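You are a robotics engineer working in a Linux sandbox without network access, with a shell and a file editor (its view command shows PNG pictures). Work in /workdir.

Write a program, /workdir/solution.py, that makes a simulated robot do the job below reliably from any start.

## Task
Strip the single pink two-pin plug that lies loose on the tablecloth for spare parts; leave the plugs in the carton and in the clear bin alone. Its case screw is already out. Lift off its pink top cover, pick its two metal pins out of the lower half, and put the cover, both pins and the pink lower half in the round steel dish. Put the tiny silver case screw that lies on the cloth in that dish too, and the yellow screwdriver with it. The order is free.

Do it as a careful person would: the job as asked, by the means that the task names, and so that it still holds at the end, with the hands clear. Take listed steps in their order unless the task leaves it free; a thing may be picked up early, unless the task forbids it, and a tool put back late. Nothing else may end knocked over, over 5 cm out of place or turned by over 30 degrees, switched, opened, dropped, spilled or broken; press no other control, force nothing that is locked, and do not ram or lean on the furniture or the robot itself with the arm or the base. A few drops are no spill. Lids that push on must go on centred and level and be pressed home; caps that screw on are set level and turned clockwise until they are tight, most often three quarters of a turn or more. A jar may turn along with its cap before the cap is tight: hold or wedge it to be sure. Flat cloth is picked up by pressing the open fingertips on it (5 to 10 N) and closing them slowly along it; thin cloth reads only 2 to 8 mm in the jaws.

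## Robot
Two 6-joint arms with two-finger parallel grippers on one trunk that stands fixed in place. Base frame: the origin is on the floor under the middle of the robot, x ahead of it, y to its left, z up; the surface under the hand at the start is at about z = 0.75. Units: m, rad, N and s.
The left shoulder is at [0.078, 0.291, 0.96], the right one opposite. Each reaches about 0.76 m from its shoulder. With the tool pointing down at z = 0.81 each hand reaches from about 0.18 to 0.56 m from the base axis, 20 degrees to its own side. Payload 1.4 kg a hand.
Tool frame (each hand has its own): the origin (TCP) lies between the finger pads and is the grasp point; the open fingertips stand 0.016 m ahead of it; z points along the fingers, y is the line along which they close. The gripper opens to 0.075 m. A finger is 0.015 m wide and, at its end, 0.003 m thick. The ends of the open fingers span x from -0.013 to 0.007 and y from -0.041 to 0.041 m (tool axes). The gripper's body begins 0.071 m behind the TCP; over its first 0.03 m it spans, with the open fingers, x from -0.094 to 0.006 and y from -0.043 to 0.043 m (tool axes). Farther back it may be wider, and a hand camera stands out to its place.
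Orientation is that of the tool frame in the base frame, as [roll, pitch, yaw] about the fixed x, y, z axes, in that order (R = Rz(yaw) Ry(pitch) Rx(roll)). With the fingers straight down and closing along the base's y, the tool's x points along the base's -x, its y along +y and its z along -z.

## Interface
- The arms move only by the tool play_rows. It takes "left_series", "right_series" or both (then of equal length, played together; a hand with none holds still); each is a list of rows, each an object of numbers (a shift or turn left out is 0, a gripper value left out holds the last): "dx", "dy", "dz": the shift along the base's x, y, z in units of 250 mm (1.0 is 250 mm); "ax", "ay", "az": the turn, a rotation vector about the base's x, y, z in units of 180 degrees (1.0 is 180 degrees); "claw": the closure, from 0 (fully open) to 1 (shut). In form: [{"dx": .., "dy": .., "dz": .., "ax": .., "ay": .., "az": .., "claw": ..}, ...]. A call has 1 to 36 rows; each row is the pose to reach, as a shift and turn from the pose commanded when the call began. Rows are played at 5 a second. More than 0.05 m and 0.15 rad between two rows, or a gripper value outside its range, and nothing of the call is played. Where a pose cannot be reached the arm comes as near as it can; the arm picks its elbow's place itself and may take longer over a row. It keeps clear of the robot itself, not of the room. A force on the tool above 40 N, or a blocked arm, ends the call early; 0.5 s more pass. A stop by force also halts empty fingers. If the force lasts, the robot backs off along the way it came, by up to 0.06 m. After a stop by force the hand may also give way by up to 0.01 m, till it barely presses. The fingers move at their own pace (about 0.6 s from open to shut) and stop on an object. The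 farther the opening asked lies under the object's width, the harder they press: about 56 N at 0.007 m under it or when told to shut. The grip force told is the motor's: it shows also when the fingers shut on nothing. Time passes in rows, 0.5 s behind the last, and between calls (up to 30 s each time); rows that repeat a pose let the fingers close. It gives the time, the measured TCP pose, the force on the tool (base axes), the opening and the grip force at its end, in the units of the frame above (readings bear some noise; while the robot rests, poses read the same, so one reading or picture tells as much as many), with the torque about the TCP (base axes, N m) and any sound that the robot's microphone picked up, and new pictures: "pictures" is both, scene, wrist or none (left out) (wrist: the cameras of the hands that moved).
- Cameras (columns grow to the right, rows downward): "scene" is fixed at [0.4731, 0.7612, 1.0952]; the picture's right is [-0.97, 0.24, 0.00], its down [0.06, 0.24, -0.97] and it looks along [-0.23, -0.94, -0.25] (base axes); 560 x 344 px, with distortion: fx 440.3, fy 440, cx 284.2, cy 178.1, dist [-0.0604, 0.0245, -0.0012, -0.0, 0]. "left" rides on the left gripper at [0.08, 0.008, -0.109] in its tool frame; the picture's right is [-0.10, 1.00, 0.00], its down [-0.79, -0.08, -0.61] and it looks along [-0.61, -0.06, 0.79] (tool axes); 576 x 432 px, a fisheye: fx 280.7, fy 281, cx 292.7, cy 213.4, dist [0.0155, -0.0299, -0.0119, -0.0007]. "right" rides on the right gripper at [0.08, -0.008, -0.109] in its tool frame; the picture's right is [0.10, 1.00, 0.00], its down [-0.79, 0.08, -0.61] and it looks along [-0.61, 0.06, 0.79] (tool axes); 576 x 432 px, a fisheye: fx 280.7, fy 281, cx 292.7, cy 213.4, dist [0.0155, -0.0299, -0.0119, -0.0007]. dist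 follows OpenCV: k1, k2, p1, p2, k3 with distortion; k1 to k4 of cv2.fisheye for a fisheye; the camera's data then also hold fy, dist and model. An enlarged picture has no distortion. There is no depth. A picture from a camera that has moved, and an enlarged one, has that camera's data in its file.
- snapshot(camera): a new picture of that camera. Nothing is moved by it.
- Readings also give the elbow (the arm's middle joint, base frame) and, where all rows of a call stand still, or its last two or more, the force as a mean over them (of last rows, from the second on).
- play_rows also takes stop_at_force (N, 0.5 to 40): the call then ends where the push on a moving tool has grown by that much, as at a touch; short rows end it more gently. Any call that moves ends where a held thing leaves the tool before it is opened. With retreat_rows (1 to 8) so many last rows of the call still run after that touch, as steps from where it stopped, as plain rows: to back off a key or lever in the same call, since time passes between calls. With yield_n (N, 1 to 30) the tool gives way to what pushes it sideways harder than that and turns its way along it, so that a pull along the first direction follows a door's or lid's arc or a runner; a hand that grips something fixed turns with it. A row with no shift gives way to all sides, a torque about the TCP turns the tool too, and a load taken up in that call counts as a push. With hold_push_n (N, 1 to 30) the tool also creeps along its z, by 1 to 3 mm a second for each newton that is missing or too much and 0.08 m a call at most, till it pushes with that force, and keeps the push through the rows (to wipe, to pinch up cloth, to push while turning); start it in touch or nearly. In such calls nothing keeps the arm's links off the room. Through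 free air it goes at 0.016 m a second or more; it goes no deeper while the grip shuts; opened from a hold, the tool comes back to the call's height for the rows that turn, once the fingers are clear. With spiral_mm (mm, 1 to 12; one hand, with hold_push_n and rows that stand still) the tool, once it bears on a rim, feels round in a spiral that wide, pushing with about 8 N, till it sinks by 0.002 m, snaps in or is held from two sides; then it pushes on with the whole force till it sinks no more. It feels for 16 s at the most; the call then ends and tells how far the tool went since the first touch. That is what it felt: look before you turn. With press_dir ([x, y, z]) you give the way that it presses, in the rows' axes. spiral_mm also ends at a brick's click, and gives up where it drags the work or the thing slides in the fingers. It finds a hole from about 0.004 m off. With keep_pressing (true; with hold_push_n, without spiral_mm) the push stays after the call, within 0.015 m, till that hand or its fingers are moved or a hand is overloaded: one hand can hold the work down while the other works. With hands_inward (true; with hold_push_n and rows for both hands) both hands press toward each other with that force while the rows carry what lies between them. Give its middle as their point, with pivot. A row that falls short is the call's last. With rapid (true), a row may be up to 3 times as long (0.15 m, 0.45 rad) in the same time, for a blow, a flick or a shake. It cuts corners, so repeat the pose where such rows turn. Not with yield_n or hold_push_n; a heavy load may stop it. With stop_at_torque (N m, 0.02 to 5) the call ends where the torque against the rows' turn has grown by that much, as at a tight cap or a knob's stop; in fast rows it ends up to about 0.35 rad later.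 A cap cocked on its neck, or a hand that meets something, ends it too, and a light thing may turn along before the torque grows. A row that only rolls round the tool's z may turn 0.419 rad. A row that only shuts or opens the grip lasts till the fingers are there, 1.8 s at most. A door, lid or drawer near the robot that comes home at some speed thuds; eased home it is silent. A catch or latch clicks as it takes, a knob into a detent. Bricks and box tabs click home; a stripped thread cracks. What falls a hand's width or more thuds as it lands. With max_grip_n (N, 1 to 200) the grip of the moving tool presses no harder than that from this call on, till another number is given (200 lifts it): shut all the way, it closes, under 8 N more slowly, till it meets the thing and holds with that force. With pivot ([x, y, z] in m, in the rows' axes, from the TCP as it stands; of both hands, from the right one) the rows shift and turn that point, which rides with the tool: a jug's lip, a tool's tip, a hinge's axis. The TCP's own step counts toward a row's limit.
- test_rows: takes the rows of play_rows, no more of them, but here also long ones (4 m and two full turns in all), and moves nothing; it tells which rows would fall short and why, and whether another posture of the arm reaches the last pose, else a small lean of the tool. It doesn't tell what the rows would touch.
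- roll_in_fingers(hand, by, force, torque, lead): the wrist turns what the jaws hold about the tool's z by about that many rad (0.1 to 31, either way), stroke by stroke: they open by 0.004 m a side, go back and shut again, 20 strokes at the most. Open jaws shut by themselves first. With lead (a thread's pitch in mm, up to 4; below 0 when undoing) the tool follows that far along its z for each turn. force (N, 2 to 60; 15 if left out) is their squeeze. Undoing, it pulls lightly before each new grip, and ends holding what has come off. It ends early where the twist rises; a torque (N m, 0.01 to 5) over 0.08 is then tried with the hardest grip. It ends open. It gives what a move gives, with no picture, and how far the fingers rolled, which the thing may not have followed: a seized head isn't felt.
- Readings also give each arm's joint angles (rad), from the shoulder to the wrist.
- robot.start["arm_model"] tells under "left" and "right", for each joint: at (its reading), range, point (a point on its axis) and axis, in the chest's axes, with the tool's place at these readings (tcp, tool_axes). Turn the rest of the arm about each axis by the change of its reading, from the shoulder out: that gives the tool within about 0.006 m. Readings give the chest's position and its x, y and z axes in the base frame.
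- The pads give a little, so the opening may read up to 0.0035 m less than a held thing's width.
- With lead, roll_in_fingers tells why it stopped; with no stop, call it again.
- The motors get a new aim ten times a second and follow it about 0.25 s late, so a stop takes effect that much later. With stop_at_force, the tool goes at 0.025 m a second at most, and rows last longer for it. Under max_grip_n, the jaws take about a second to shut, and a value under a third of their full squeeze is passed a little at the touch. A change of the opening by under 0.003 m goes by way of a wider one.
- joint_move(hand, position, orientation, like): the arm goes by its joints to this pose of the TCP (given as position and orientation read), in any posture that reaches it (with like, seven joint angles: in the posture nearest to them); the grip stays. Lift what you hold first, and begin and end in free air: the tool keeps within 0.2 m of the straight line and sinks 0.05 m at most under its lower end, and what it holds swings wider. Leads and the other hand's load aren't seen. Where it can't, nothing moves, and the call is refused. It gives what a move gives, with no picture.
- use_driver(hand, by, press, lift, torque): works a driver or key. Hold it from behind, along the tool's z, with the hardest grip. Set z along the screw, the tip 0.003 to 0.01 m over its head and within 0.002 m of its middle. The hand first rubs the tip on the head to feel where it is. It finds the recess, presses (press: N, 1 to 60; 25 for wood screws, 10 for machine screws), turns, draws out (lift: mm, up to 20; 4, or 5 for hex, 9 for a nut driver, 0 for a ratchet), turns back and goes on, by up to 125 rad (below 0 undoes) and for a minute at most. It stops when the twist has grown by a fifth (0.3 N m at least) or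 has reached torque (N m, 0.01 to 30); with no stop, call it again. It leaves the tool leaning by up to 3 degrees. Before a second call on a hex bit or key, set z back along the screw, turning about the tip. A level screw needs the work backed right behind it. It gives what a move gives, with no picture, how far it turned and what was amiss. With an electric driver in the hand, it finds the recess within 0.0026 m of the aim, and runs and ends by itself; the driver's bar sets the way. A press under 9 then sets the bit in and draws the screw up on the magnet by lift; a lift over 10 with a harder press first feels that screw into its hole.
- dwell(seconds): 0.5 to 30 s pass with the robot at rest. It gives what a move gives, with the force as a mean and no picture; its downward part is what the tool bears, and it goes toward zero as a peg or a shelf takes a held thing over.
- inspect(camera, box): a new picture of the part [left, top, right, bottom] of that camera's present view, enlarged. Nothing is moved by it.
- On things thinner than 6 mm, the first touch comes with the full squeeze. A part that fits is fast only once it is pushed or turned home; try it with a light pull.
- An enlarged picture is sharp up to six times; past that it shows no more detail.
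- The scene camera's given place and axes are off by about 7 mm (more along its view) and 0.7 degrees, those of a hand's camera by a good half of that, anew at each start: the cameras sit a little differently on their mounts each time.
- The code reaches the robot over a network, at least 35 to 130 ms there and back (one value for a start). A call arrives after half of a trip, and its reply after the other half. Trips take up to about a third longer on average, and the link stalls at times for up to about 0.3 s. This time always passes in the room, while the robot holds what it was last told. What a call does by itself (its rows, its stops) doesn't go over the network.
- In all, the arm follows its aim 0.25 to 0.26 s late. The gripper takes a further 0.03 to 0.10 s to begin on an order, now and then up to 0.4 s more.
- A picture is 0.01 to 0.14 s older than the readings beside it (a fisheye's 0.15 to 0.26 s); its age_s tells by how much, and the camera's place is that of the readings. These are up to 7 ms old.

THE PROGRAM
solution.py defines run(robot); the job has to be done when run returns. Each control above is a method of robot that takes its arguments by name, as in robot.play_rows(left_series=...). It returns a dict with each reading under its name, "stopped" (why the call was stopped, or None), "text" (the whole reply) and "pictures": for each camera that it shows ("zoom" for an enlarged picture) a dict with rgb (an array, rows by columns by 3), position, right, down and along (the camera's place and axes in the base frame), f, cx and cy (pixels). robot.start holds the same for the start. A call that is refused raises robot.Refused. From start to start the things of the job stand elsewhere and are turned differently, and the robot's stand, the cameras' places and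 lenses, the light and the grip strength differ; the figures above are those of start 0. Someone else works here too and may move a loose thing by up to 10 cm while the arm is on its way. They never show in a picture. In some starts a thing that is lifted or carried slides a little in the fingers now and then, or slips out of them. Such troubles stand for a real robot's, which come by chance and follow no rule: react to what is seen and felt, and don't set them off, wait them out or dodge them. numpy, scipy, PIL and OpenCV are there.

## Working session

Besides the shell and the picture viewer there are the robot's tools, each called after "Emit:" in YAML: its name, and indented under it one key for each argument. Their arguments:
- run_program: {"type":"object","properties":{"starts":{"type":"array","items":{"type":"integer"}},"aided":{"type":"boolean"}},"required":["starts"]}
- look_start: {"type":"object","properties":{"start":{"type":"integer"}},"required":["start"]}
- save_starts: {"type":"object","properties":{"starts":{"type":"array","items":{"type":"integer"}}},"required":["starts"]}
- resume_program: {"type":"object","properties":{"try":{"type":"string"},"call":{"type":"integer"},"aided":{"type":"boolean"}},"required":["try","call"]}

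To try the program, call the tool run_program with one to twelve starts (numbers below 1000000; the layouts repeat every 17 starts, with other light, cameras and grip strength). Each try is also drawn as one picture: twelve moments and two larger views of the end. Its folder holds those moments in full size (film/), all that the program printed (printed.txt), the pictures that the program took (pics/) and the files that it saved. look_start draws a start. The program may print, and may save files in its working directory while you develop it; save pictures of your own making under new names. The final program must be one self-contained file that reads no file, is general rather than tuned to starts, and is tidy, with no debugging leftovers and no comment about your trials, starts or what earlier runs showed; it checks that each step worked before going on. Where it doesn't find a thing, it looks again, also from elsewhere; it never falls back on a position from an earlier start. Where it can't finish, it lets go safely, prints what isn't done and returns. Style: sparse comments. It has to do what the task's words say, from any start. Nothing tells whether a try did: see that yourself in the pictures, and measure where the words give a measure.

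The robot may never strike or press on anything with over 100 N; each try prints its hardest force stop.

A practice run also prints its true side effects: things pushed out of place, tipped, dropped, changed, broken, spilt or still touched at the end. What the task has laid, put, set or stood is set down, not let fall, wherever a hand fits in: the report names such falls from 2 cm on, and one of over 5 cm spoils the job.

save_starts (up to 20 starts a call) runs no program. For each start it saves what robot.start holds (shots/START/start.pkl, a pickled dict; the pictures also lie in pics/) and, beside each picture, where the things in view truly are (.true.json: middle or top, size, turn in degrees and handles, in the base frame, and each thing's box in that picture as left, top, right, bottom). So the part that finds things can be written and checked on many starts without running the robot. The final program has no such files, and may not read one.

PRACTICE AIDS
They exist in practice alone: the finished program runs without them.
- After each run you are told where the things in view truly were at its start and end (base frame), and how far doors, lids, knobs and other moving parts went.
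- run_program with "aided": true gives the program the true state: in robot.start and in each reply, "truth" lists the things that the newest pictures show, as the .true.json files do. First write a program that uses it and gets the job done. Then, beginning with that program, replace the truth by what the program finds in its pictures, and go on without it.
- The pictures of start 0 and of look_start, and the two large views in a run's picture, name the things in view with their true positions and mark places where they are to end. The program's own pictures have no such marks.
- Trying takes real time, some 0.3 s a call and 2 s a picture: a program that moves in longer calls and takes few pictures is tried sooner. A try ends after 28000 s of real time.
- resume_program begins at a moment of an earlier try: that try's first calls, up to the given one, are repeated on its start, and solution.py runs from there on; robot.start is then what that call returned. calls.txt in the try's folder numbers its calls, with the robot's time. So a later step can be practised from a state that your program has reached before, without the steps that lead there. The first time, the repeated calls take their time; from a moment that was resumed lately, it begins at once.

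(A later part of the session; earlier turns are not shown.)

```bash
cd /workdir; cat src/d_things.py src/e_rig.py
```

```text
RIM, RIM_RADIUS = TABLE + 0.042, 0.075
FLOOR, FLOOR_RADIUS = TABLE + 0.014, 0.0635
# Boxes (from x, to x, half width, bottom, top) about the place where a thing is gripped.
# A shell is the cover or the lower half by itself.
SHAPES = {'plug': [(-0.0215, 0.0215, 0.014, 0, 0.016)],
          'shell': [(-0.0215, 0.0215, 0.014, 0, 0.008)],
          'pin': [(-0.004, 0.004, 0.003, 0, 0.009), (0.004, 0.025, 0.001, 0, 0.007)],
          'flat pin': [(-0.004, 0.004, 0.0045, 0, 0.006), (0.004, 0.025, 0.0032, 0, 0.004)],
          'screw': [(-0.0075, 0.0075, 0.0025, 0, 0.005)],
          'upright screw': [(-0.0025, 0.0025, 0.0025, 0, 0.015)],
          'screwdriver': [(-0.0325, 0.0325, 0.0085, 0, 0.017), (0.0325, 0.1085, 0.002, 0.0065, 0.0105)]}


def outline(side, step):
    """A clockwise outline from the corners (x, half width, height) of one side, all in mm."""
    side = np.array(side) * 1e-3
    return trace(np.r_[side, side[::-1] * [1, -1, 1], side[:1]], step * 1e-3)


PLUG_SIDE = [(-21.3, 12), (-17, 9.8), (-12.8, 9), (-8.5, 10.3), (-3.5, 13.8), (21.3, 13.8)]
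OUTLINES = {'plug': outline([(x, y, 15.6) for x, y in PLUG_SIDE], 2),
            'shell': outline([(x, y, 7.6) for x, y in PLUG_SIDE], 2),
            'pin': outline([(-4, 3, 6.8), (4, 3, 6.8), (4, 0.75, 6.5), (24, 0.75, 6.5)], 1),
            'flat pin': outline([(-4, 3.5, 5.8), (4, 3.5, 5.8), (4, 3.1, 3.7), (24, 3.1, 3.7)], 1),
            'screw': outline([(-7.3, 1.2, 1.2), (5.5, 1.2, 2.4), (5.5, 2.6, 2.5), (6.8, 2.6, 2.5), (7.5, 1, 2.5)], 0.7),
            'screwdriver': outline([(36, 1.7, 8.5), (85, 1.7, 8.5)], 2)}
CIRCLE = trace(heading(np.linspace(0, 2 * np.pi, 49)), 1)
DISH_OUTLINE = np.r_[CIRCLE * RIM_RADIUS + (RIM - TABLE) * UP, CIRCLE * FLOOR_RADIUS + 0.012 * UP]


class Thing:
    def __init__(self, shape, p, yaw, score=1.0, base=TABLE):
        self.shape, self.score = shape, score
        self.kind = 'shell' if shape == 'plug' else shape.split()[-1]
        self.p, self.yaw = np.r_[p[:2], base], yaw
        self.R = turn(yaw * UP)
        self.height = SHAPES[shape][0][-1]

    def points(self, step=0.003):
        boxes = [grid(np.linspace(a, b, int((b - a) / step) + 2), np.linspace(-w, w, int(2 * w / step) + 2), (low, high))
                 for a, b, w, low, high in SHAPES[self.shape]]
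        return self.p + np.concatenate(boxes) @ self.R.T

    def boxes(self, grow):
        return [self.p + grid((a - grow, b + grow), (-w - grow, w + grow), (low, high + grow)) @ self.R.T
                for a, b, w, low, high in SHAPES[self.shape]]

    def distance(self, points):
        """How far the points lie from the thing, seen from above."""
        return norm((np.asarray(points)[..., None, :] - self.points(0.008))[..., :2], axis=-1).min(-1)


def dish_points(dish):
    return dish + np.r_[CIRCLE[:, 0] * (RIM_RADIUS + 0.002) + (RIM - TABLE) * UP, CIRCLE[:, 0] * 0.068]


def near_part(view, z):
    """The near part of a wide picture from above, a millimetre to the pixel, and its colours against the cloth's."""
    half = min(1.5 * (view.t[2] - TABLE), 0.36)
    above = view.from_above(np.r_[view.t[:2] + 0.5 * half * view.R[:2, 2], z], half, 1000)
    rgb = above.rgb.astype(np.float32) + 4
    greyish = (above.clear > 0) & (rgb.min(2) > 0.55 * rgb.max(2))
    return above, np.moveaxis(rgb / (np.median(rgb[greyish], 0) if greyish.any() else 255), -1, 0)


def patches(mask, close, trim):
    """The connected parts of the mask, with gaps and spurs of up to these radii gone."""
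    solid = cv2.morphologyEx(mask.astype(np.uint8), cv2.MORPH_CLOSE, disc(close))
    count, labels, stats, _ = cv2.connectedComponentsWithStats(cv2.morphologyEx(solid, cv2.MORPH_OPEN, disc(trim)))
    return [labels == k for k in range(1, count) if stats[k, cv2.CC_STAT_AREA] > 30]


def points_of(view, mask, z):
    return view.ground(np.argwhere(mask)[:, ::-1], z)


def axis_of(points):
    """The middle, direction, length and width of a patch."""
    mean = points.mean(0)
    along = np.linalg.eigh(np.cov(points[:, :2].T))[1][:, 1]
    yaw = np.arctan2(along[1], along[0])
    local = (points - mean) @ turn(yaw * UP)
    return mean + turn(yaw * UP) @ (local.min(0) + local.max(0)) / 2, yaw, *np.ptp(local, axis=0)[:2]


def find_dish(views, around, half):
    """The dish's middle on the table, or None."""
    def score(x, soft):
        lines = DISH_OUTLINE + np.c_[x, np.full(len(x), TABLE)][:, None, None]
        each = [view.edge_match(view.project(lines), soft) * (view.slope(lines[:, :, 0]) < 2) for view in views]
        return np.sort(np.mean(each, 2), 0)[-3:].mean(0)

    guesses = grid(span(half, 0.004), span(half, 0.004))
    top, x = best_of(score, guesses[norm(guesses, axis=1) <= half] + around[:2], [0.004, 0.004], 3.5)
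    debug('dish', round(top, 2), x)
    return np.r_[x, TABLE] if top > 0.26 else None


def fit_lines(view, shape, lines, guesses, steps, base):
    """The thing whose lines, shifted and turned by about one of the guesses (x, y, yaw), best lie on edges."""
    def score(x, soft):
        moved = lines.reshape(-1, 3) @ turn(-x[:, 2:] * UP) + np.c_[x[:, :2], np.full(len(x), base)][:, None]
        top = moved.reshape(len(x), *lines.shape)
        match = view.edge_match(view.project(top), soft)
        if 'screw' not in shape:
            along, sight = top[:, :, 1] - top[:, :, 0], view.t - top[:, :, 0]
            facing = along[..., 0] * sight[..., 1] > along[..., 1] * sight[..., 0]
            foot = view.edge_match(view.project(top * [1, 1, 0] + (base + 0.0004) * UP), soft)
            match = np.where(facing, 0.4 * match + 0.6 * foot, match)
        return match.mean(1)

    soft = max(0.75 * steps[0] * view.per_metre(np.r_[guesses[0, :2], base]), 1.5)
    top, x = best_of(score, guesses, steps, soft, keep=3)
    return Thing(shape, x, x[2], top, base)


def fit_shapes(view, shapes, middle, yaws, slack, step, base):
    """Each of the shapes fitted to the picture about the point in its middle."""
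    fits = []
    for shape in shapes:
        near = view.ground(view.project(middle), base + 0.6 * SHAPES[shape][0][-1])
        guesses = grid(near[0] + span(slack, step), near[1] + span(slack, step), np.r_[yaws, yaws + np.pi])
        fits.append(fit_lines(view, shape, OUTLINES[shape], guesses, [step, step, yaws[1] - yaws[0]], base))
    return fits


def find_shells(view, allowed):
    """What looks like the loose plug or one of its shells in a wide picture."""
    above, (red, _, blue) = near_part(view, TABLE + 0.01)
    coarse = np.clip(np.where(above.clear, red, 1)[::6, ::6] * 40, 0, 255).astype(np.uint8)
    contrast = red / (cv2.resize(cv2.medianBlur(coarse, 15), red.shape) / 40 + 0.01)
    found = []
    for patch in patches((above.clear > 0) & (contrast > 1.35) & (blue > 0.55 * red), 1, 5):
        middle, yaw, length, width = axis_of(points_of(above, patch, TABLE + 0.01))
        if 0.03 < length < 0.075 and 0.02 < width < 0.055 and patch.sum() > 500 and allowed(middle):
            fits = fit_shapes(view, ('plug', 'shell'), middle, yaw + span(0.8, 0.15), 0.0061, 0.002, TABLE)
            thing = max(fits, key=lambda fit: fit.score)
            thing.score *= min(1, np.median(contrast[patch]) / 2.2)
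            found.append(thing)
    return [thing for thing in found if thing.score > 0.33]


def fit_shell(view, guess, plug_odds):
    """The whole plug or one shell where a close view from above bears the guess out, or None."""
    plug, shell = fit_shapes(view, ('plug', 'shell'), guess.p + 0.6 * guess.height * UP, guess.yaw + span(0.25, 0.06),
                             0.0061, 0.0015, TABLE)
    debug('shell?', round(plug.score, 2), round(shell.score, 2), plug.p, shell.p)
    thing = plug if plug_odds * plug.score > shell.score else shell
    return thing if thing.score > 0.3 else None


def stands_out(view, thing):
    """Whether the place of a shell is much lighter than the cloth about it."""
    def redness(points):
        return np.median(sample(view.rgb, view.project(points[view.sees(points)]))[:, 0])

    top = thing.p + grid(span(0.019, 0.001), span(0.008, 0.001), [0.006]) @ thing.R.T
    about = thing.p + np.r_[0.032 * CIRCLE[:, 0], 0.038 * CIRCLE[:, 0], 0.044 * CIRCLE[:, 0]]
    debug('stands out', view.sees(top).sum(), view.sees(top).any() and redness(top) / redness(about))
    return view.sees(top).sum() > 20 and redness(top) > 1.35 * redness(about)


def find_handles(view, allowed, base=TABLE):
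    """Yellow handles in a wide picture, which seldom shows at which end the shaft is."""
    above, (red, green, blue) = near_part(view, base + 0.0085)
    inner = cv2.erode(above.clear, disc(2), borderValue=0)
    found = []
    for patch in patches((above.clear > 0) & (blue < 0.55 * green) & (green > 0.6 * red) & (red > 0.9), 5, 2):
        middle, yaw, length, width = axis_of(points_of(above, patch, base + 0.0085))
        if 0.052 < length < 0.08 and 0.014 < width < 0.03 and patch.sum() > 680 and inner[patch].all() and allowed(middle):
            found.append(Thing('screwdriver', middle, yaw, 1 / (1 + view.slope(middle)), base))
    return found


def find_shaft(view, handle):
    """The screwdriver with its shaft at the end where a close view from above shows it, or None."""
    fit, = fit_shapes(view, ['screwdriver'], handle.p + 0.01 * UP, handle.yaw + span(0.07, 0.015), 0.0021, 0.001, TABLE)
    debug('shaft', round(fit.score, 2))
    return Thing('screwdriver', handle.p, fit.yaw) if fit.score > 0.27 else None


def sharp_spots(view, base=TABLE):
    """Small sharp patches in a close view from above, as (mask, whether seen whole)."""
    mm = view.per_metre(view.ground(view.size / 2, base)) * 1e-3
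    sharp = view.sharpness()[0] * cv2.erode(view.clear, disc(2))
    dense = blur(sharp, 0.5 * mm)
    level = 0.06 + 3 * blur(np.minimum(sharp, 0.15), 12 * mm)
    standing_out = blur(dense, 0.6 * mm) > 1.6 * level
    inner = cv2.erode(view.clear, disc(mm + 2), borderValue=0)
    return [(spot, inner[spot].all()) for spot in patches(dense > level, 1.2 * mm, 0)
            if spot.sum() > 4 * mm * mm and standing_out[spot].any() and np.ptp(np.argwhere(spot), axis=0).max() < 70 * mm]


def lies_there(view, thing, others):
    """Whether a close view from above shows sharp edges at the thing's place that are not the others'."""
    points = points_of(view, view.sharpness()[0] * cv2.erode(view.clear, disc(2)) > 0.25, thing.p[2] + 0.004)[::3]
    own = np.all([thing.distance(points) < 0.014] + [other.distance(points) > 0.004 for other in others], 0)
    debug('lies there', round(3 * own.sum() / view.per_metre(thing.p) ** 2 * 1e6))
    return 3 * own.sum() / view.per_metre(thing.p) ** 2 > 12e-6


def fit_upright_screw(view, spot, base):
    heads = np.unique(np.round(points_of(view, spot, base + 0.014) / 0.0005), axis=0) * 0.0005
    slope, away = view.slope(heads.mean(0)) + 0.01, np.arctan2(*(heads.mean(0) - view.t)[1::-1])
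    near = CIRCLE[::2][CIRCLE[::2, :, 0].mean(1) < 0]
    rings = [near * radius + z * UP for radius, z in ((0.0026, 0.013), (0.0021, 0.0143), (-0.0024, 0.0143))]
    shank = [trace([(0, y, 0), (0, y, max(0.013 - 0.003 / slope, 0.001))], 0.0006 / slope) for y in (-0.0012, 0.0012)]
    guesses = np.c_[heads[:, :2], np.full(len(heads), away)]
    return fit_lines(view, 'upright screw', np.concatenate(rings + shank), guesses, [0.0005, 0.0005, 0.01], base)


def find_small(view, base=TABLE):
    """The pins and screws in a close view from above."""
    rgb = blur(view.rgb.astype(np.float32), 1.5) + 4
    red, green, blue = np.moveaxis(rgb / np.median(rgb[view.clear > 0], 0), -1, 0)
    brassy = (blue < 0.62 * red) & (green > 0.6 * red) & (blue < 0.8 * green)
    mm = view.per_metre(view.ground(view.size / 2, base)) * 1e-3
    found = []
    for spot, whole in sharp_spots(view, base):
        filled = cv2.morphologyEx(spot.astype(np.uint8), cv2.MORPH_CLOSE, disc(3 * mm)) > 0
        blocks = [block for block in patches(filled & brassy, mm, 1.8 * mm) if 28 < block.sum() / mm ** 2 < 150]
        middle, yaw, length, width = axis_of(points_of(view, spot, base + 0.004))
        groups = [fit_shapes(view, ('pin', 'flat pin'), points_of(view, block, base + 0.005).mean(0),
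                             np.arange(0, np.pi, 0.05), 0.0017, 0.0008, base) for block in blocks]
        if whole and not blocks and length < 0.03 and width < 0.011:
            groups.append([fit_upright_screw(view, spot, base),
                           *fit_shapes(view, ['screw'], middle, yaw + span(0.21, 0.1), 0.0031, 0.0006, base)])
        for fits in groups:
            debug('small?', [(fit.shape, round(fit.score, 2)) for fit in fits], fits[0].p)
        found += [max(fits, key=lambda fit: fit.score) for fits in groups]
    return [thing for thing in found if thing.score > (0.3 if thing.kind == 'pin' else 0.4)]


# Poses of the left hand (x, y, z, yaw, pitch); the right hand's are mirrored.
SURVEY = [(0.40, 0.16, 0.93, -0.3, 0.0), (0.38, 0.13, 0.86, 0.7, 0.0), (0.53, 0.14, 0.88, -0.2, 0.45),
          (0.48, 0.34, 0.92, 0.5, 0.15), (0.33, 0.33, 0.85, -1.2, -0.1), (0.29, 0.17, 0.90, -0.5, -0.25)]
PARK = (0.25, 0.42, 0.92, 0.6, 0.0)


def hand_pose(arm, x, y, z, yaw, pitch):
    return np.array([x, arm.side * y, z]), attitude(arm.side * yaw, pitch)


class Rig:
    """The robot, moving and seeing in the frame of the cloth map."""

    def __init__(self, robot):
        self.robot = robot
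        self.arms = [Arm(robot.start, name) for name in ('left', 'right')]
        self.cloth, self.views = ClothMap([]), []
        self.bare = self.table = None

    def other(self, arm):
        return self.arms[arm.side > 0]

    def call(self, name, **arguments):
        try:
            reply = getattr(self.robot, name)(**arguments)
        except self.robot.Refused as refusal:
            raise Trouble(f'{name} was refused: {refusal}')
        for arm in self.arms:
            if arm.name + '_position' in reply:
                arm.read(reply)
        return reply

    def play(self, aims, **options):
        """Plays joint aims {arm: rows}."""
        count = max(map(len, aims.values()))
        aims = {arm: list(q) + [q[-1]] * (count - len(q)) for arm, q in aims.items()}
        for first in range(0, count, 36):
            series = {arm.name + '_series': arm.rows(q[first:first + 36], arm.opening) for arm, q in aims.items()}
            reply = self.call('play_rows', **series, pictures='none', **options)
            for arm, q in aims.items():
                arm.aim = q[first:first + 36][-1]
            short = 'out of reach' in reply['text']
            if not reply['stopped'] and not short and any(norm(arm.lead()) > 0.02 for arm in aims):
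                self.rest()
                short = any(norm(arm.lead()) > 0.03 for arm in aims)
            if reply['stopped'] or short:
                for arm in aims:
                    arm.aim, arm.astray = arm.q, True
                    arm.least_room = min(arm.least_room + 0.1 * short, 0.55)
                raise Trouble(reply['stopped'] or 'the arm fell short')

    def regain(self, arm):
        """A stop leaves the commanded pose unknown; this sets it anew."""
        aim = arm.q
        p, R = arm.chain(aim)[:2]
        self.call('joint_move', hand=arm.name, position=p.tolist(), like=np.insert(aim, 2, 0).tolist(),
                  orientation=Rotation.from_matrix(R).as_euler('xyz').tolist())
        arm.aim, arm.astray = aim, False
        debug('regained', arm.lead() * 1000)

    def rest(self):
        for _ in range(8):
            before = np.array([arm.pose[0] for arm in self.arms])
            self.call('dwell', seconds=0.5)
            if np.abs([arm.pose[0] for arm in self.arms] - before).max() < 0.0005:
                break

    def move(self, arm, *poses, speed=0.03):
        if poses:
            aims = arm.path(poses, speed)
            self.play({arm: aims + aims[-1:] * 2})

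    def grip(self, arm, opening, **options):
        arm.opening = min(opening, FULL_OPEN)
        self.play({arm: [arm.aim] * 3}, **options)

    def settle(self, arm, p, within):
        """Creeps to the place and takes the strain off the sticky joints; False if something is in the way."""
        debug('settling', (arm.pose[0] - p) * 1000, arm.lead() * 1000)
        for tries in range(30):
            error = p - arm.pose[0]
            if norm(error * [0.6, 0.6, 1]) < within * (1 + 0.02 * tries) or norm(arm.lead()) > 0.013:
                break
            self.play({arm: [arm.shifted_aim(np.clip(0.6 * error, -0.004, 0.004))] * 2})
        debug('settled', tries, (arm.pose[0] - p) * 1000, arm.lead() * 1000, arm.force)
        self.play({arm: [arm.q] * 2})
        return norm(error) < 0.003

    def place_view(self, arm, picture):
        view = View(picture)
        view.t, view.R = arm.camera(arm.q)[:2]
        p, R = arm.pose
        for side, k in grid((-1, 1), range(len(FINGER) - 1)):
            view.hide(p + finger_points(np.linspace(*FINGER[k:k + 2, 0], 3), side, max(arm.width, 0)) @ R.T)
        view.hide(p + grid((0.008, -0.04, -0.09), (-0.05, 0, 0.05), (-0.075, -0.12)) @ R.T)
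        if arm.load is not None:
            view.hide(p + arm.load @ R.T)
        if view.dist is not None:
            view.clear &= cv2.circle(0 * view.clear, np.int32(view.centre), int(view.focal[0]), 1, -1)
        slack = 0.001 if arm.measured else 0.01
        view.clear = cv2.erode(view.clear, disc(1 + slack * view.focal[0] / 0.15))
        return view

    def snapshot(self, arm):
        return self.call('snapshot', camera=arm.name)['pictures'][arm.name]

    def look(self, arm):
        """A hand picture, located on the cloth; the arm learns its true place from it."""
        self.rest()
        view = arm.wide = self.place_view(arm, self.snapshot(arm))
        debug_before = arm.pose[0]
        view.located = self.cloth.locate(view) or self.cloth.locate(view, rough=True)
        if view.located:
            arm.learn(view)
        debug('look', arm.name, view.located, (arm.pose[0] - debug_before) * 1000)
        return view

    def enlarge(self, arm, u, size):
        u = np.clip(u, size, arm.wide.size - size)
        return self.call('inspect', camera=arm.name, box=np.int32(np.r_[u - size, u + size]).tolist())['pictures']['zoom']

    def zoom(self, arm, point, half):
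        """A close view from above, after a look, that reaches up to half metres to each side of the point."""
        wide = arm.wide
        u = wide.project(point)
        size = max(min(half * wide.per_metre(point), (305 - norm(u - wide.centre)) / 1.41, 100), 48)
        view = self.place_view(arm, self.enlarge(arm, u, size))
        return view.from_above(point, half, np.clip(view.per_metre(point), 2500, min(6000, 350 / half)))

    def measure_fingers(self, arm):
        ends = np.array([(-0.012, s * FULL_OPEN / 2, 0) for s in (-1, 1)]) @ arm.mount[0] + arm.tip_in_camera
        arm.measure_fingers([View(self.enlarge(arm, u, 58)) for u in arm.wide.pixels(ends)])

    def survey(self, poses):
        """Maps the cloth with both hands and finds the arms' errors."""
        shots = []
        for k in range(-1, len(poses)):
            if k >= 0:
                aims = {arm: arm.path([hand_pose(arm, *poses[k if arm.side > 0 else -1 - k])], 0.035)
                        for arm in self.arms}
                self.play({arm: q + q[-1:] * 2 for arm, q in aims.items()})
            self.rest()
            for arm in self.arms:
                picture = self.snapshot(arm)
                arm.wide = View(picture)
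                if not arm.measured:
                    self.measure_fingers(arm)
                arm.wide = self.place_view(arm, picture)
                shots.append((arm, arm.q, arm.wide))
        self.calibrate(shots)

    def calibrate(self, shots):
        """Joins the survey's pictures, given as (arm, joint angles, view), into the map."""
        views = [view for _, _, view in shots]
        for _ in range(2):
            counts = adjust_bundle(views, [features_of(*pattern_of(view)) for view in views], match_features, 0.001)
            debug('features', counts)
        views = [view for view, count in zip(views, counts) if count > 30]
        for _ in range(2):
            table = ClothMap(views).table()[1]
            marks = [(pattern, weight * table) for pattern, weight in map(pattern_of, views)]
            counts = adjust_bundle(views, marks, lambda a, b: match_patches(a, b, 4, 20, 0.8), 0.0003)
            views = [view for view, count in zip(views, counts) if count > 50]
            debug('matches', counts)
        for arm in self.arms:
            arm.sightings = [(q, view.t, view.R) for owner, q, view in shots if owner is arm and view in views]
            if len(arm.sightings) < 3 or not arm.measured:
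                raise Trouble(f"the {arm.name} hand's camera could not be calibrated")
        gauge = fit_arms(self.arms)
        self.views = views
        for view in self.views:
            view.t, view.R = regauge(gauge, view.t, view.R)
        self.cloth = ClothMap(self.views)
        self.bare, self.table = self.cloth.table()

    def extend_map(self, view):
        if view.located:
            self.cloth.add(view)
            bare, table = self.cloth.table()
            self.bare, self.table = self.bare | bare, self.table | table
```

```bash
cd /workdir; cat src/f_plan.py src/dev_rec.py
```

```text
def along(slack):
    """Turns of the hand that put the pads along a thing or nearly so, with their costs."""
    return [(k * np.pi + s * slack, 0.7 * abs(s)) for s in (0, -1, 1) for k in (0, 1)]


# The soft arms may hang two centimetres under their aim while they travel.
CRUISE = RIM + 0.036
SHELL_HOLDS = [(0.006, 0, 0.028, 0), (0.006, np.pi, 0.028, 0), (0, np.pi / 2, 0.043, 1.5), (0, -np.pi / 2, 0.043, 1.5)]
# For each shape: the ways to hold it (place along it, turn, width, cost), the height of the pads' middle
# and of the fingertips over its base, the most that the fingers may lean sideways, and the squeeze.
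GRIPS = {'plug': (SHELL_HOLDS, 0.0135, 0.0117, 0.0, 20),
         'shell': (SHELL_HOLDS, 0.005, 0.002, 0.0, 20),
         'pin': ([(0, t, 0.006, cost) for t, cost in along(0.25)], 0.004, 0.0015, 0.3, 20),
         'flat pin': ([(0, t, 0.009, cost) for t, cost in along(0.25)], 0.003, 0.001, 0.1, 20),
         'screw': ([(0.003, t, 0.005, cost) for t, cost in along(0.3)], 0.002, -0.0005, 0.0, 15),
         'upright screw': ([(0, t, 0.005, 0) for t in np.arange(0, 6.2, 0.3)], 0.012, 0.005, 0.2, 15),
         'screwdriver': ([(x, t, 0.017, 30 * abs(x) + cost) for x in (0.002, -0.012) for t, cost in along(0.15)],
                         0.0085, 0.002, 0.3, 35)}


class Hold:
    """A fingertip pose for gripping or letting go."""

    def __init__(self, cost, arm, p, R, width, opening):
        self.cost, self.arm, self.p, self.R, self.width, self.opening = cost, arm, p, R, width, opening


def relief(things, dish, margin):
    """The heights of what stands on the table, grown sideways by the margin."""
    away = norm(cell_points(np.moveaxis(np.indices(MAP_SHAPE), 0, -1)) - dish, axis=-1)
    heights = np.interp(away, [FLOOR_RADIUS, 0.0705, RIM_RADIUS], [FLOOR, RIM, RIM], right=TABLE).astype(np.float32)
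    for thing in things:
        points = thing.points()
        cells = np.clip(np.round(cells_of(points)).astype(int), 0, np.array(MAP_SHAPE) - 1)
        np.maximum.at(heights, tuple(cells.T), points[:, 2])
    return cv2.dilate(heights, disc(margin / CELL))


def touch_height(heights, points, p, R):
    """The fingertips' height at which points that ride with the hand meet the heights, for each pose."""
    offsets = points @ np.swapaxes(R, -1, -2)
    return (on_map(heights, p[..., None, :] + offsets) - offsets[..., 2]).max(-1)


def cruising(p, R, load=None):
    """The place over p at which the open hand and its load just pass over everything."""
    points = hand_points(FULL_OPEN) if load is None else np.r_[hand_points(0.03), load]
    lowest = (points @ np.swapaxes(R, -1, -2))[..., 2].min(-1)
    return np.concatenate([p[..., :2], (CRUISE - lowest)[..., None]], -1)


def posture_cost(arm, p, R, load=None):
    """Infinite where the pose, or the one over it, is out of reach; high where it nearly is."""
    over = np.maximum(cruising(p, R, load) - 0.015 * UP, p + 0.01 * UP)
    room = np.minimum(arm.reach(p, R)[1], arm.reach(over, R)[1] + 0.15)
    twist = wrap(angles_of(R)[:, 0] - arm.bearing(p))
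    return np.where(room > arm.least_room, (twist / 2.2) ** 2 + 6 * (1 - room) ** 2, np.inf)


def plan_look(arms, point, height, twist):
    """The arm and the pose, with the fingertips at the height, from which the point is best seen; or None."""
    slope, turned, lean = grid((0.35, 0.5, 0.65, 0.8), twist + span(1.5, 0.5), np.arange(-0.2, 0.65, 0.1)).T
    plans = []
    for arm in arms:
        yaw = arm.bearing(point) + turned
        R = turn(-lean[:, None] * heading(arm.bearing(point) + np.pi / 2)) @ attitude(yaw)
        ahead = R @ arm.mount[0] @ arm.tip_in_camera
        sight = (slope[:, None] * heading(yaw) - UP) * (height - ahead[:, 2:] - TABLE)
        p = point * [1, 1, 0] + TABLE * UP - sight + ahead
        off_axis = np.arccos((sight * (R @ arm.mount[0][:, 2])).sum(1) / norm(sight, axis=1))
        cost = 5 * slope + (off_axis / 0.5) ** 4 + (lean / 0.4) ** 2 + np.abs(turned - twist) + posture_cost(arm, p, R)
        k = np.argmin(cost)
        plans.append((cost[k] + 2 * norm(arm.pose[0] - point), arm, p[k], R[k]))
    cost, *plan = min(plans, key=lambda plan: plan[0])
    return plan if np.isfinite(cost) else None


def plan_grip(arms, thing, others, dish):
    """The best way to take the thing, with the way on to the dish in mind."""
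    holds, middle, low, lean, _ = GRIPS[thing.shape]
    choice, pitch, roll, gap = grid(range(len(holds)), np.arange(-0.3, 0.71, 0.1), span(lean + 0.01, 0.1), (0.016, 0.01)).T
    place, turned, width, cost = np.array(holds)[choice.astype(int)].T
    R, opening = attitude(thing.yaw + turned, pitch, roll), width + gap
    point = thing.p + place[:, None] * heading(thing.yaw) + middle * UP
    rise = low - middle + 0.005 * np.abs(np.sin(pitch)) + opening / 2 * np.abs(np.sin(roll))
    p = point + R[:, :, 2] * (rise / R[:, 2, 2])[:, None]
    cost = cost + (pitch / 0.45) ** 2 + (roll / 0.2) ** 2 + (gap < 0.015)
    for margin, penalty in ((0.0015, 30), (0.004, 3), (0.008, 1)):
        heights = relief(others, dish, margin)
        heights[heights <= TABLE] -= 0.01
        for size in np.unique(opening):
            same = opening == size
            cost[same] += penalty * (touch_height(heights, hand_points(size), p[same], R[same]) > p[same, 2] - margin / 2)
    plans = []
    for arm in arms:
        needed = (arm.radius(dish) - 0.48) / 0.23
        carry = 6 if needed > 0.6 else np.minimum((np.maximum(needed - pitch, 0) / 0.3) ** 2, 6) + max(needed, 0)
        total = cost + carry + posture_cost(arm, p, R)
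        k = np.argmin(total)
        plans.append(Hold(total[k], arm, p[k], R[k], width[k], opening[k]))
    best = min(plans, key=lambda plan: plan.cost)
    debug('grip plan', thing.shape, [round(plan.cost, 1) for plan in plans], best.arm.name, best.p, np.degrees(angles_of(best.R)).round(), best.opening)
    if not np.isfinite(best.cost):
        raise Trouble(f'the {thing.kind} is out of reach')
    return best


def plan_release(grip, thing, others, dish, spots, spot_cost):
    """The best way to set the held thing down at one of the spots, or None."""
    arm, random = grip.arm, np.random.default_rng(0)
    opening = grip.width + 0.008
    load = (thing.points(0.006) - grip.p) @ grip.R
    middle = (thing.p + thing.height / 2 * UP - grip.p) @ grip.R
    _, pitch, roll = angles_of(grip.R)
    tight, roomy = (relief(others, dish, margin) for margin in (0.0045, 0.009))
    count = 5000
    x = np.c_[spots[random.integers(len(spots), size=count), :2], random.uniform(-1.8, 1.8, count),
              pitch + random.uniform(-0.4, 0.7, count) * random.integers(2, size=count),
              roll + random.normal(0, 0.2, count) * random.integers(2, size=count)]
    best = None
    for spread in (1.0, 0.6, 0.3, 0):
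        x[:, 3:] = np.clip(x[:, 3:], -0.4, (0.7, 0.4))
        spot = np.c_[x[:, :2], np.full(len(x), spots[0, 2])]
        R = attitude(arm.bearing(spot) + x[:, 2], x[:, 3], x[:, 4])
        p = spot - R @ middle
        lowest = [np.maximum(touch_height(heights, load, p, R), touch_height(heights, hand_points(opening), p, R))
                  for heights in (tight, roomy)]
        fall = lowest[0] - p[:, 2] - thing.height / 2
        p[:, 2] = lowest[0] + 0.0005
        cost = np.interp(fall, (0, 0.015, 0.035), (0, 5, 25), right=np.inf) + np.minimum((lowest[1] - lowest[0]) / 0.005, 1.5)
        cost += ((x[:, 3] - pitch) / 0.4) ** 2 + ((x[:, 4] - roll) / 0.25) ** 2
        cost += spot_cost(p[:, None] + load @ np.swapaxes(R, 1, 2))
        lean = (R[:, :, 2] * heading(arm.bearing(p))).sum(1)
        order = np.argsort(cost + (x[:, 2] / 2.2) ** 2 + 40 * np.maximum(arm.radius(p) - 0.49 - 0.23 * lean, 0) ** 0.5)[:400]
        cost = cost[order] + posture_cost(arm, p[order], R[order], load)
        k = order[np.argmin(cost)]
        if not np.isfinite(cost.min()):
            break
        best = Hold(cost.min(), arm, p[k], R[k], grip.width, opening)
        debug_fall = fall[k]
        elite = x[order[np.argsort(cost)[:10]]]
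        x = np.r_[elite, np.repeat(elite, 100, 0) + spread * random.normal(size=(1000, 5)) * [0.006, 0.006, 0.15, 0.06, 0.04]]
    debug('release plan', best and (round(best.cost, 1), best.p - dish * [1, 1, 0], np.degrees(angles_of(best.R)).round(), 'fall', round(debug_fall * 1000, 1)))
    return best


import pickle as _pickle, time as _time, traceback as _tb
np.set_printoptions(precision=3, suppress=True, linewidth=200, legacy='1.25')
_state = dict(robot=None, lines=[], views=[], t0=_time.process_time())


def debug(*a):
    r = _state['robot']
    _state['lines'].append(f'[c{len(r._log) - 1} p{r._pic}] ' + ' '.join(str(x) for x in a))


def print(*a, _print=print):
    debug('PRINT', *a)
    if a and isinstance(a[0], Exception) and not isinstance(a[0], Trouble):
        debug(_tb.format_exc())
    if _state.get('last') != str(a):
        _print(f"[c{len(_state['robot']._log) - 1}]", *[str(x)[:150] for x in a])
    _state['last'] = str(a)


def dev_look(job, arm, thing):
    if DEV_LOOKS and arm.load is None:
        view = job.rig.look(arm)
        job.rig.zoom(arm, thing.p + 0.004 * UP, 0.04)
        debug('dev', thing.shape, thing.p, thing.yaw)
    elif DEV_LOOKS:
        job.rig.look(arm)
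        job.rig.zoom(arm, arm.pose[0], 0.03)


class Recorder:
    def __init__(self, robot):
        self._robot, self._log, self._pic = robot, [], 0
        self.Refused = robot.Refused
        self.start = robot.start
        self._keep('start', {}, robot.start)

    def _keep(self, name, args, r):
        light = {k: v for k, v in r.items() if k != 'pictures'}
        light['pictures'] = {c: {k: v for k, v in p.items() if k != 'rgb'} for c, p in (r.get('pictures') or {}).items()}
        self._pic += bool(r.get('pictures'))
        self._log.append((name, args, light))
        if r.get('stopped'):
            debug('STOPPED', r['stopped'], '|', r['text'][:300])

    def __getattr__(self, name):
        def call(**args):
            r = getattr(self._robot, name)(**args)
            self._keep(name, args, r)
            return r
        return call


_place = Rig.place_view
def _place_view(self, arm, picture):
    view = _place(self, arm, picture)
    view.call, view.arm, view.tip, view.held = len(self.robot._log) - 1, arm.name, arm.pose, arm.load is not None
    _state['views'].append(view)
    for old in _state['views'][14:-6]: old.cache = {}
    return view
Rig.place_view = _place_view


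def run(robot):
    robot = _state['robot'] = Recorder(robot)
    job = Job(robot)
    try:
        job.do()
        print('stored', [t.kind for t in job.stored])
    except Exception:
        print(_tb.format_exc()[-900:])
    finally:
        views = [dict({k: x for k, x in v.__dict__.items() if k not in ('rgb', 'cache', 'clear')}, clear=cv2.imencode('.png', v.clear)[1]) for v in _state['views']]
        _pickle.dump(dict(log=robot._log, views=views, dish=job.dish, things=[t.__dict__ for t in job.stored + job.lying]), open('log.pkl', 'wb'))
        debug('cpu', round(_time.process_time() - _state['t0']))
        open('debug.txt', 'w').write('\n'.join(_state['lines']) + '\n')
```

```bash
cd /workdir; cat src/g_job.py
```

```text
# What goes in the dish, in order: the places for each kind, along and across the screwdriver's lane.
SEATS = {'screw': [(0.0, 0.0)], 'pin': [(-0.026, 0.022), (-0.026, -0.022)],
         'shell': [(0.014, 0.029), (0.014, -0.029)], 'screwdriver': [(0.0, 0.0)]}
SMALL = {'pin', 'screw'}
MIDDLE = np.array([0.4, 0.0, TABLE])
FAULTS = (Trouble, ValueError, cv2.error)


def count(things, kind):
    return sum((thing.kind == kind) * (1 + (thing.shape == 'plug')) for thing in things)


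def well_seen(view, points, margin):
    """Which of the points the view shows from a good angle, with this much room about them."""
    d = (points - view.t) @ view.R
    seen = (view.slope(points) < 0.95) & (d[:, 2] > 0.7 * norm(d, axis=1))
    return np.all([seen & view.sees(points + margin * heading(a)) for a in np.arange(6.0)], 0)


class Job:
    def __init__(self, robot):
        self.rig = Rig(robot)
        self.dish, self.dish_lost = MIDDLE, True
        self.lane = self.held = self.fallen = None
        self.lying, self.stored = [], []
        self.leads = dict.fromkeys(SEATS, MIDDLE)
        self.plug_odds = 1.15
        self.cover_lift = 0.0

    def on_cloth(self, p):
        """Whether places are on the open cloth and in reach, not in the dish or in a box."""
        around = p[..., None, :] + grid(span(0.04, 0.01), span(0.04, 0.01), [0.0])
        from_dish = norm((p - self.dish)[..., :2], axis=-1)
        free = (on_map(self.rig.bare, around).mean(-1) > 0.4) | ((from_dish < 0.13) & (on_map(self.rig.table, p) > 0))
        return free & (from_dish > RIM_RADIUS) & (np.min([arm.radius(p) for arm in self.rig.arms], 0) < 0.67)

    def unseen(self, kinds):
        return {kind for kind in kinds if count(self.lying + self.stored, kind) < len(SEATS[kind])}

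    def known(self, thing):
        return [old for old in self.lying if old.kind == thing.kind and norm(old.p - thing.p) < 0.012]

    def note(self, thing):
        """Keeps the newest sightings, no more of them than there are such things."""
        debug('noted', thing.shape, thing.p, round(np.degrees(thing.yaw)), round(thing.score, 2))
        self.lying = [old for old in self.lying if old not in self.known(thing)] + [thing]
        while count(self.lying + self.stored, thing.kind) > len(SEATS[thing.kind]):
            self.lying.remove(next(old for old in self.lying if old.kind == thing.kind))

    def hide_known(self, view):
        view.hide(dish_points(self.dish))
        for thing in self.lying + self.stored:
            for points in thing.boxes(0.003) * (thing.kind not in SMALL):
                view.hide(points)
        return view

    # Moving about

    def rise(self, arm):
        p, R = arm.pose
        high = cruising(p, R, arm.load)
        return [(high, R)] if high[2] > p[2] + 0.006 else []

    def park(self, arm):
        rest = hand_pose(arm, *PARK)
        if norm(arm.pose[0] - rest[0]) > 0.03:
            self.rig.move(arm, *self.rise(arm), rest, speed=0.04)

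    def travel(self, arm, p, R, dip=0.0):
        """Goes up and across to over the pose, and then down by the dip, with the other hand out of the way."""
        self.park(self.rig.other(arm))
        over = np.maximum(p, cruising(p, R, arm.load))
        self.rig.move(arm, *self.rise(arm), (over, R), (np.maximum(p, over - dip * UP), R))

    def look_over(self, point, twist=0.0):
        """Takes a picture from over the point; gives the arm that did, or None if neither gets there."""
        cluttered = point[0] > 0.3 and not on_map(self.rig.table, point + 0.07 * CIRCLE[:, 0]).all()
        plan = plan_look(self.rig.arms, point, CRUISE + (0.07 if cluttered else 0.002), twist)
        if plan is None:
            return None
        arm, p, R = plan
        debug('look over', point, arm.name, p, np.degrees(angles_of(R)).round())
        arm.opening = FULL_OPEN
        self.travel(arm, p, R)
        self.rig.extend_map(self.rig.look(arm))
        return arm

    # Finding things

    def follow_dish(self, views, around=None, reach=0.14):
        """Finds the dish anew in the pictures, near its last place or the given one; False if they do not show it."""
        dish = find_dish(views, self.dish if around is None else around, reach)
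        if dish is not None:
            for thing in self.stored:
                thing.p = thing.p + dish - self.dish
            self.dish, self.dish_lost = dish, False
        return dish is not None

    def seek_dish(self):
        places = MIDDLE + grid(span(0.15, 0.14), span(0.46, 0.15), [0.0])
        for place in [self.dish, *places[np.argsort(norm(places - self.dish, axis=1))]]:
            arm = self.look_over(place)
            if arm is not None and self.follow_dish([arm.wide], place):
                return
        raise Trouble('the dish is not to be found')

    def large_guesses(self, view, kind):
        return {'shell': find_shells, 'screwdriver': find_handles}[kind](view, self.on_cloth)

    def confirm(self, arm, guess):
        """Notes what a close view shows of the guessed thing, and gives that."""
        if guess.kind in SMALL:
            seen = find_small(self.hide_known(self.rig.zoom(arm, guess.p + 0.005 * UP, 0.04)))
        elif guess.kind == 'shell':
            odds = 0 if count(self.stored, 'shell') else self.plug_odds
            seen = [fit_shell(self.rig.zoom(arm, guess.p + 0.6 * guess.height * UP, 0.045), guess, odds)]
        else:
            ends = (guess.p + side * 0.06 * heading(guess.yaw) + 0.0085 * UP for side in (1, -1))
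            seen = [next(filter(None, (find_shaft(self.rig.zoom(arm, end, 0.04), guess) for end in ends)), None)]
        seen = [thing for thing in seen if thing is not None and self.on_cloth(thing.p)]
        for thing in seen:
            self.note(thing)
        return seen

    def note_large(self, arm):
        """Takes in the large things that the last look shows in new places."""
        for kind in ('shell', 'screwdriver'):
            if count(self.stored, kind) < len(SEATS[kind]):
                for guess in self.large_guesses(arm.wide, kind):
                    if not self.known(guess) and arm.wide.slope(guess.p) < 1.2:
                        self.confirm(arm, guess)

    def scan(self, arm, cells, kinds):
        """Goes over what the last look shows of the cells, tile by tile; gives those that are dealt with."""
        todo, done, tried = well_seen(self.hide_known(arm.wide), cells, 0.012), np.zeros(len(cells), bool), []
        while todo.sum() > 3 and self.unseen(kinds):
            middle = cells[todo & (norm(cells - cells[todo][0], axis=1) < 0.11)].mean(0)
            tile = self.hide_known(self.rig.zoom(arm, middle, 0.1))
            seen = todo & well_seen(tile, cells, 0.012)
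            for spot, whole in sharp_spots(tile):
                point, _, length, width = axis_of(points_of(tile, spot, TABLE + 0.005))
                new = all(thing.distance(point) > 0.006 for thing in self.lying + tried)
                if new and length < 0.045 and width < 0.03 and self.on_cloth(point) and self.unseen(kinds):
                    tried.append(Thing('upright screw', point, 0.0))
                    if not self.confirm(arm, tried[-1]) and not whole:
                        seen &= norm(cells - point, axis=1) > 0.025
            done |= seen
            todo &= ~seen & (norm(cells - middle, axis=1) > 0.04) & (norm(cells - cells[todo][0], axis=1) > 0.01)
        return done

    def search(self, kinds, around, reach, twist=0.0):
        """Looks over the cloth, from the given point outwards, till the things of these kinds are found."""
        cells = grid(np.arange(0.12, 0.75, 0.015), span(0.7, 0.015), [TABLE])
        distance = norm((cells - around)[:, :2], axis=1)
        cells = cells[np.argsort(distance)[:(distance < reach).sum()]]
        while self.unseen(kinds):
            keep = self.on_cloth(cells) & (norm(cells - self.dish, axis=1) > RIM_RADIUS + 0.015)
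            for thing in self.lying:
                keep &= thing.distance(cells) > 0.018
            cells = cells[keep]
            if not len(cells):
                break
            near = norm(cells - cells[0], axis=1)
            arm, done = self.look_over((cells[near < 0.09].mean(0) + cells[0]) / 2, twist), near < 0.03
            if arm is not None:
                self.note_large(arm)
                done |= self.scan(arm, cells, kinds) if self.unseen(kinds) & SMALL else well_seen(arm.wide, cells, 0.035)
            cells = cells[~done]
            if not len(cells):
                break

    def find(self, kind):
        """A thing of this kind on the cloth; None if there is none, or if the one that fell is in the dish."""
        for reach, twist in ((0.25, 0.0), (0.3, 1.0), (0.8, -1.0)):
            if not count(self.lying, kind):
                self.search([kind], self.leads[kind], reach, twist)
            if self.fallen is not None and self.unseen([kind]) and norm((self.fallen.p - self.dish)[:2]) < RIM_RADIUS + 0.03:
                self.stored.append(self.fallen)
                self.fallen = None
        self.fallen = None if not self.unseen([kind]) else self.fallen
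        found = [thing for thing in self.lying if thing.kind == kind]
        return found[-1] if found else None

    # Handling things

    def others(self, thing):
        return [other for other in self.lying + self.stored if other is not thing]

    def approach(self, thing):
        """Hovers over the thing till a picture from there bears the plan out."""
        for _ in range(4):
            grip = plan_grip(self.rig.arms, thing, self.others(thing), self.dish)
            arm = grip.arm
            arm.opening = FULL_OPEN
            self.travel(arm, grip.p, grip.R)
            view = self.rig.look(arm)
            self.lying.remove(thing)
            self.leads[thing.kind] = thing.p
            self.follow_dish([view])
            self.note_large(arm)
            seen = self.known(thing) or [new for new in self.confirm(arm, thing) if new.kind == thing.kind]
            seen = [new for new in seen if new in self.lying]
            if not seen:
                raise Trouble(f'the {thing.kind} is not where it was')
            before, thing = thing, min(seen, key=lambda new: norm(new.p - thing.p))
            debug('seen', thing.shape, (thing.p - before.p) * 1000, round(np.degrees(wrap(thing.yaw - before.yaw))))
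            if norm(thing.p - before.p) < 0.015:
                return thing, plan_grip(self.rig.arms, thing, self.others(thing), self.dish)
        raise Trouble(f'there is no steady view of the {thing.kind}')

    def take(self, thing, grip):
        arm, rig = grip.arm, self.rig
        whole = thing.shape == 'plug'
        p, R = grip.p + whole * self.cover_lift * UP, grip.R
        arm.opening = grip.opening
        self.travel(arm, p, R)
        rig.move(arm, (p + 0.02 * UP, R), (p + 0.008 * UP, R), speed=0.012)
        rig.look(arm)
        rig.move(arm, (p + 0.002 * UP, R), speed=0.004)
        self.lying.remove(thing)
        jump = 0.0
        for _ in range(3):
            if arm.opening == 0:
                rig.grip(arm, grip.opening)
            if not rig.settle(arm, p - 0.7 * jump * UP, 0.0007):
                arm.astray = True
                raise Trouble(f'the fingers do not get to the {thing.kind}')
            before = arm.pose[0]
            rig.grip(arm, 0.0, max_grip_n=GRIPS[thing.shape][-1])
            grip.p, grip.R = arm.pose
            jump = grip.p[2] - before[2]
            debug('closed', round(arm.width * 1000, 1), 'off', (grip.p - p) * 1000, arm.force)
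            if not whole or abs(grip.p[2] - p[2]) < 0.0014:
                break
        if not arm.holding or abs(arm.width - grip.width + 0.001) > 0.004:
            self.plug_odds *= 0.85 if whole else 1
            raise Trouble(f'the fingers missed the {thing.kind}')
        arm.load, self.held = (thing.points(0.006) - grip.p) @ grip.R, (thing, grip)
        rig.move(arm, (grip.p + 0.02 * UP, grip.R), speed=0.008)
        rig.move(arm, *self.rise(arm), speed=0.015)
        debug('lifted', round(arm.width * 1000, 1))
        if not arm.holding:
            raise Trouble(f'the {thing.kind} has left the fingers')
        if whole:
            lower, cover = (Thing('shell', thing.p, thing.yaw, base=TABLE + z) for z in (0, 0.008))
            if not stands_out(rig.look(arm), lower):
                self.cover_lift += 0.001
                raise Trouble('the lower half came up with the cover')
            self.lying.append(lower)
            self.plug_odds = 0.85
            arm.load, self.held = (cover.points(0.006) - grip.p) @ grip.R, (cover, grip)
        dev_look(self, arm, thing)

    def plan_into_dish(self, thing, grip):
        seats = self.dish + np.c_[SEATS[thing.kind], np.zeros(len(SEATS[thing.kind]))] @ turn(-self.lane * UP)
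        spots = grid(span(0.04, 0.002), span(0.04, 0.002), [FLOOR - TABLE])

        def spot_cost(points):
            middle = (points.min(1) + points.max(1))[:, :2] / 2
            cost = norm(middle[:, None] - seats[:, :2], axis=2).min(1) / 0.012
            cost += np.maximum(norm(middle - self.dish[:2], axis=1) - 0.036, 0) / 0.001
            in_lane = np.maximum(0.014 - np.abs((points - self.dish) @ heading(self.lane + np.pi / 2)).min(1), 0)
            return cost + (thing.kind == 'shell') * in_lane / 0.005

        spots = self.dish + spots[norm(spots[:, :2], axis=1) < 0.04]
        return plan_release(grip, thing, self.lying + self.stored, self.dish, spots, spot_cost)

    def plan_onto_cloth(self, thing, grip, taker):
        """A place on the bare cloth from which the taker can well pick the thing up."""
        free = cv2.erode(self.rig.bare, disc(0.02 / CELL)) & (relief(self.lying, self.dish, 0.035) <= TABLE)
        spots = grid(np.arange(0.2, 0.55, 0.004), span(0.45, 0.004), [TABLE])
        spots = spots[(on_map(free, spots) > 0) & (taker.radius(spots) < 0.54) & (grip.arm.radius(spots) < 0.6)]

        def spot_cost(points):
            crowded = 5 * (on_map(free, points) == 0).mean(1) + 20 * (on_map(self.rig.table, points) == 0).any(1)
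            held = points[:, :len(points[0]) // 2].mean(1)
            awkward = np.maximum(taker.radius(held) - 0.42, 0) / 0.04 + np.maximum(0.32 - held[:, 0], 0) / 0.03
            return crowded + awkward + norm(held - thing.p, axis=1) / 0.2

        return plan_release(grip, thing, self.lying + self.stored, self.dish, spots, spot_cost) if len(spots) else None

    def set_down(self, place, base):
        """Lowers the held thing from over the place and lets it go; gives it as it then lies."""
        (thing, grip), arm, rig = self.held, place.arm, self.rig
        rig.move(arm, (place.p + 0.012 * UP, place.R), speed=0.012)
        rig.move(arm, (place.p + 0.003 * UP, place.R), speed=0.005)
        rig.settle(arm, place.p, 0.0012)
        debug('letting go', round(arm.width * 1000, 1), arm.force)
        if not arm.holding:
            raise Trouble(f'the {thing.kind} has left the fingers')
        p, R = arm.pose
        carried = R @ grip.R.T
        axis = carried @ heading(thing.yaw)
        left = Thing(thing.shape, p + carried @ (thing.p - grip.p), np.arctan2(axis[1], axis[0]), base=base)
        (self.stored if base == FLOOR else self.lying).append(left)
        arm.load = self.held = None
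        rig.grip(arm, arm.width + 0.009)
        rig.move(arm, (p + 0.015 * UP, R), speed=0.008)
        rig.move(arm, *self.rise(arm), speed=0.02)
        return left

    def set_on_cloth(self, taker):
        thing, grip = self.held
        for _ in range(3):
            dish, place = self.dish, self.plan_onto_cloth(thing, grip, taker) or grip
            self.travel(grip.arm, place.p, place.R)
            self.follow_dish([self.rig.look(grip.arm)])
            if norm(self.dish - dish) < 0.01:
                break
        dev_look(self, grip.arm, self.set_down(place, TABLE))

    def deliver(self):
        """Sets the held thing in the dish, or where the other arm can reach it."""
        thing, grip = self.held
        arm, rig = grip.arm, self.rig
        other = rig.other(arm)
        for _ in range(4):
            dish, place = self.dish, self.plan_into_dish(thing, grip)
            if place is None or (place.cost > 13 and other.radius(dish) < arm.radius(dish) - 0.03):
                return self.set_on_cloth(min(rig.arms, key=lambda taker: taker.radius(dish)))
            self.travel(arm, place.p, place.R, dip=0.024)
            if not self.follow_dish([rig.look(arm)]):
                self.travel(arm, arm.pose[0] + 0.07 * UP - 0.04 * heading(arm.bearing(dish)), place.R)
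                if not self.follow_dish([rig.look(arm)]):
                    self.dish_lost = True
                    break
            elif norm(self.dish - dish) < 0.004:
                place.p = place.p + self.dish - dish
                return self.check_stored(arm, self.set_down(place, FLOOR))
        raise Trouble('the dish is not where it was')

    def check_stored(self, arm, thing):
        self.follow_dish([self.rig.look(arm)])
        if not lies_there(self.rig.zoom(arm, thing.p + 0.004 * UP, 0.04), thing, self.stored[:-1]):
            self.leads[thing.kind], self.fallen = thing.p, self.stored.pop()
            raise Trouble(f'the {thing.kind} is not to be seen in the dish')

    def recover(self):
        """Gets the hands empty and up; what they still hold is set down first."""
        rig = self.rig
        for arm in rig.arms:
            if arm.load is not None and not arm.holding:
                thing, place = self.held[0], arm.pose[0]
                self.leads[thing.kind], self.fallen = place, Thing(thing.shape, place, thing.yaw, base=FLOOR)
                arm.load = self.held = None
            if arm.opening == 0 and arm.load is None:
                rig.grip(arm, max(arm.width, 0) + 0.012)
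            rig.move(arm, *self.rise(arm), speed=0.015)
            if arm.astray:
                rig.regain(arm)
        if self.held is not None:
            self.set_on_cloth(self.held[1].arm)

    def put_away(self, kind):
        self.fallen = None
        for _ in range(4 * len(SEATS[kind]) + 6):
            try:
                self.recover()
                if self.dish_lost:
                    self.seek_dish()
                thing = self.find(kind) if count(self.stored, kind) < len(SEATS[kind]) else None
                if thing is None:
                    return
                self.take(*self.approach(thing))
                self.deliver()
            except FAULTS as fault:
                print(fault)

    def get_bearings(self):
        """Maps the cloth and finds the dish and the things."""
        rig = self.rig
        if rig.table is None:
            rig.survey(SURVEY)
        if self.dish_lost and not self.follow_dish(rig.views[:8], reach=0.45):
            self.seek_dish()
        for kind in ('screwdriver', 'shell'):
            guesses = [guess for view in rig.views for guess in self.large_guesses(view, kind)]
            if guesses:
                self.leads[kind] = max(guesses, key=lambda guess: guess.score).p
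            self.find(kind)
        places = {thing.kind: thing.p for thing in self.lying}
        self.leads.update(dict.fromkeys(SMALL, places.get('shell', MIDDLE)))
        self.search(SMALL, self.leads['pin'], 0.3)
        bringers = [arm for arm in rig.arms if arm.radius(self.dish) < 0.62] or rig.arms
        self.lane = min(bringers, key=lambda arm: arm.radius(places.get('screwdriver', self.dish))).bearing(self.dish)

    def withdraw(self):
        for arm in self.rig.arms:
            self.park(arm)

    def attempt(self, step):
        for _ in range(3):
            try:
                self.recover()
                step()
                return True
            except FAULTS as fault:
                print(fault)
        return False

    def do(self):
        if self.attempt(self.get_bearings):
            for kind in SEATS:
                self.put_away(kind)
        self.attempt(self.withdraw)
```

```bash
cd /workdir; cat ed.py; ls runs | tail -20; ls runs/019_start129; cat runs/019_start129/printed.txt; tail -3 runs/019_start129/calls.txt; tail -5 runs/019_start128/debug.txt; du -sh runs; df -h /workdir | tail -1
```

```text
def edit(p,*pairs):
    p='/workdir/src/'+p; s=open(p).read()
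    for a,b in pairs:
        if isinstance(a,tuple):
            i=s.index(a[0]); j=s.index(a[1],i) if a[1] else len(s); s=s[:i]+b+s[j:]
        else:
            assert s.count(a)==1,(p,s.count(a),a); s=s.replace(a,b)
    open(p,'w').write(s)
018_start120
018_start121
018_start122
018_start123
018_start124
018_start125
018_start126
018_start127
019_start128
019_start129
019_start130
019_start131
019_start132
019_start133
019_start134
019_start135
019_start139
019_start141
019_start142
019_start143
calls.txt
film
film.png
pics
printed.txt
solution.py
44 100.5 s dwell
45 100.5 s snapshot
46 102.7 s inspect
[c257 p67] look left True [-0.794 -0.092 -0.604]
[c257 p67] dish 0.43 [ 0.375 -0.22 ]
[c258 p68] lies there 273
[c261 p68] PRINT stored ['screw', 'pin', 'pin', 'shell', 'shell', 'screwdriver']
[c261 p68] cpu 196
2.0G	runs
/dev/vda        252G  4.6G   77G   6% /
```

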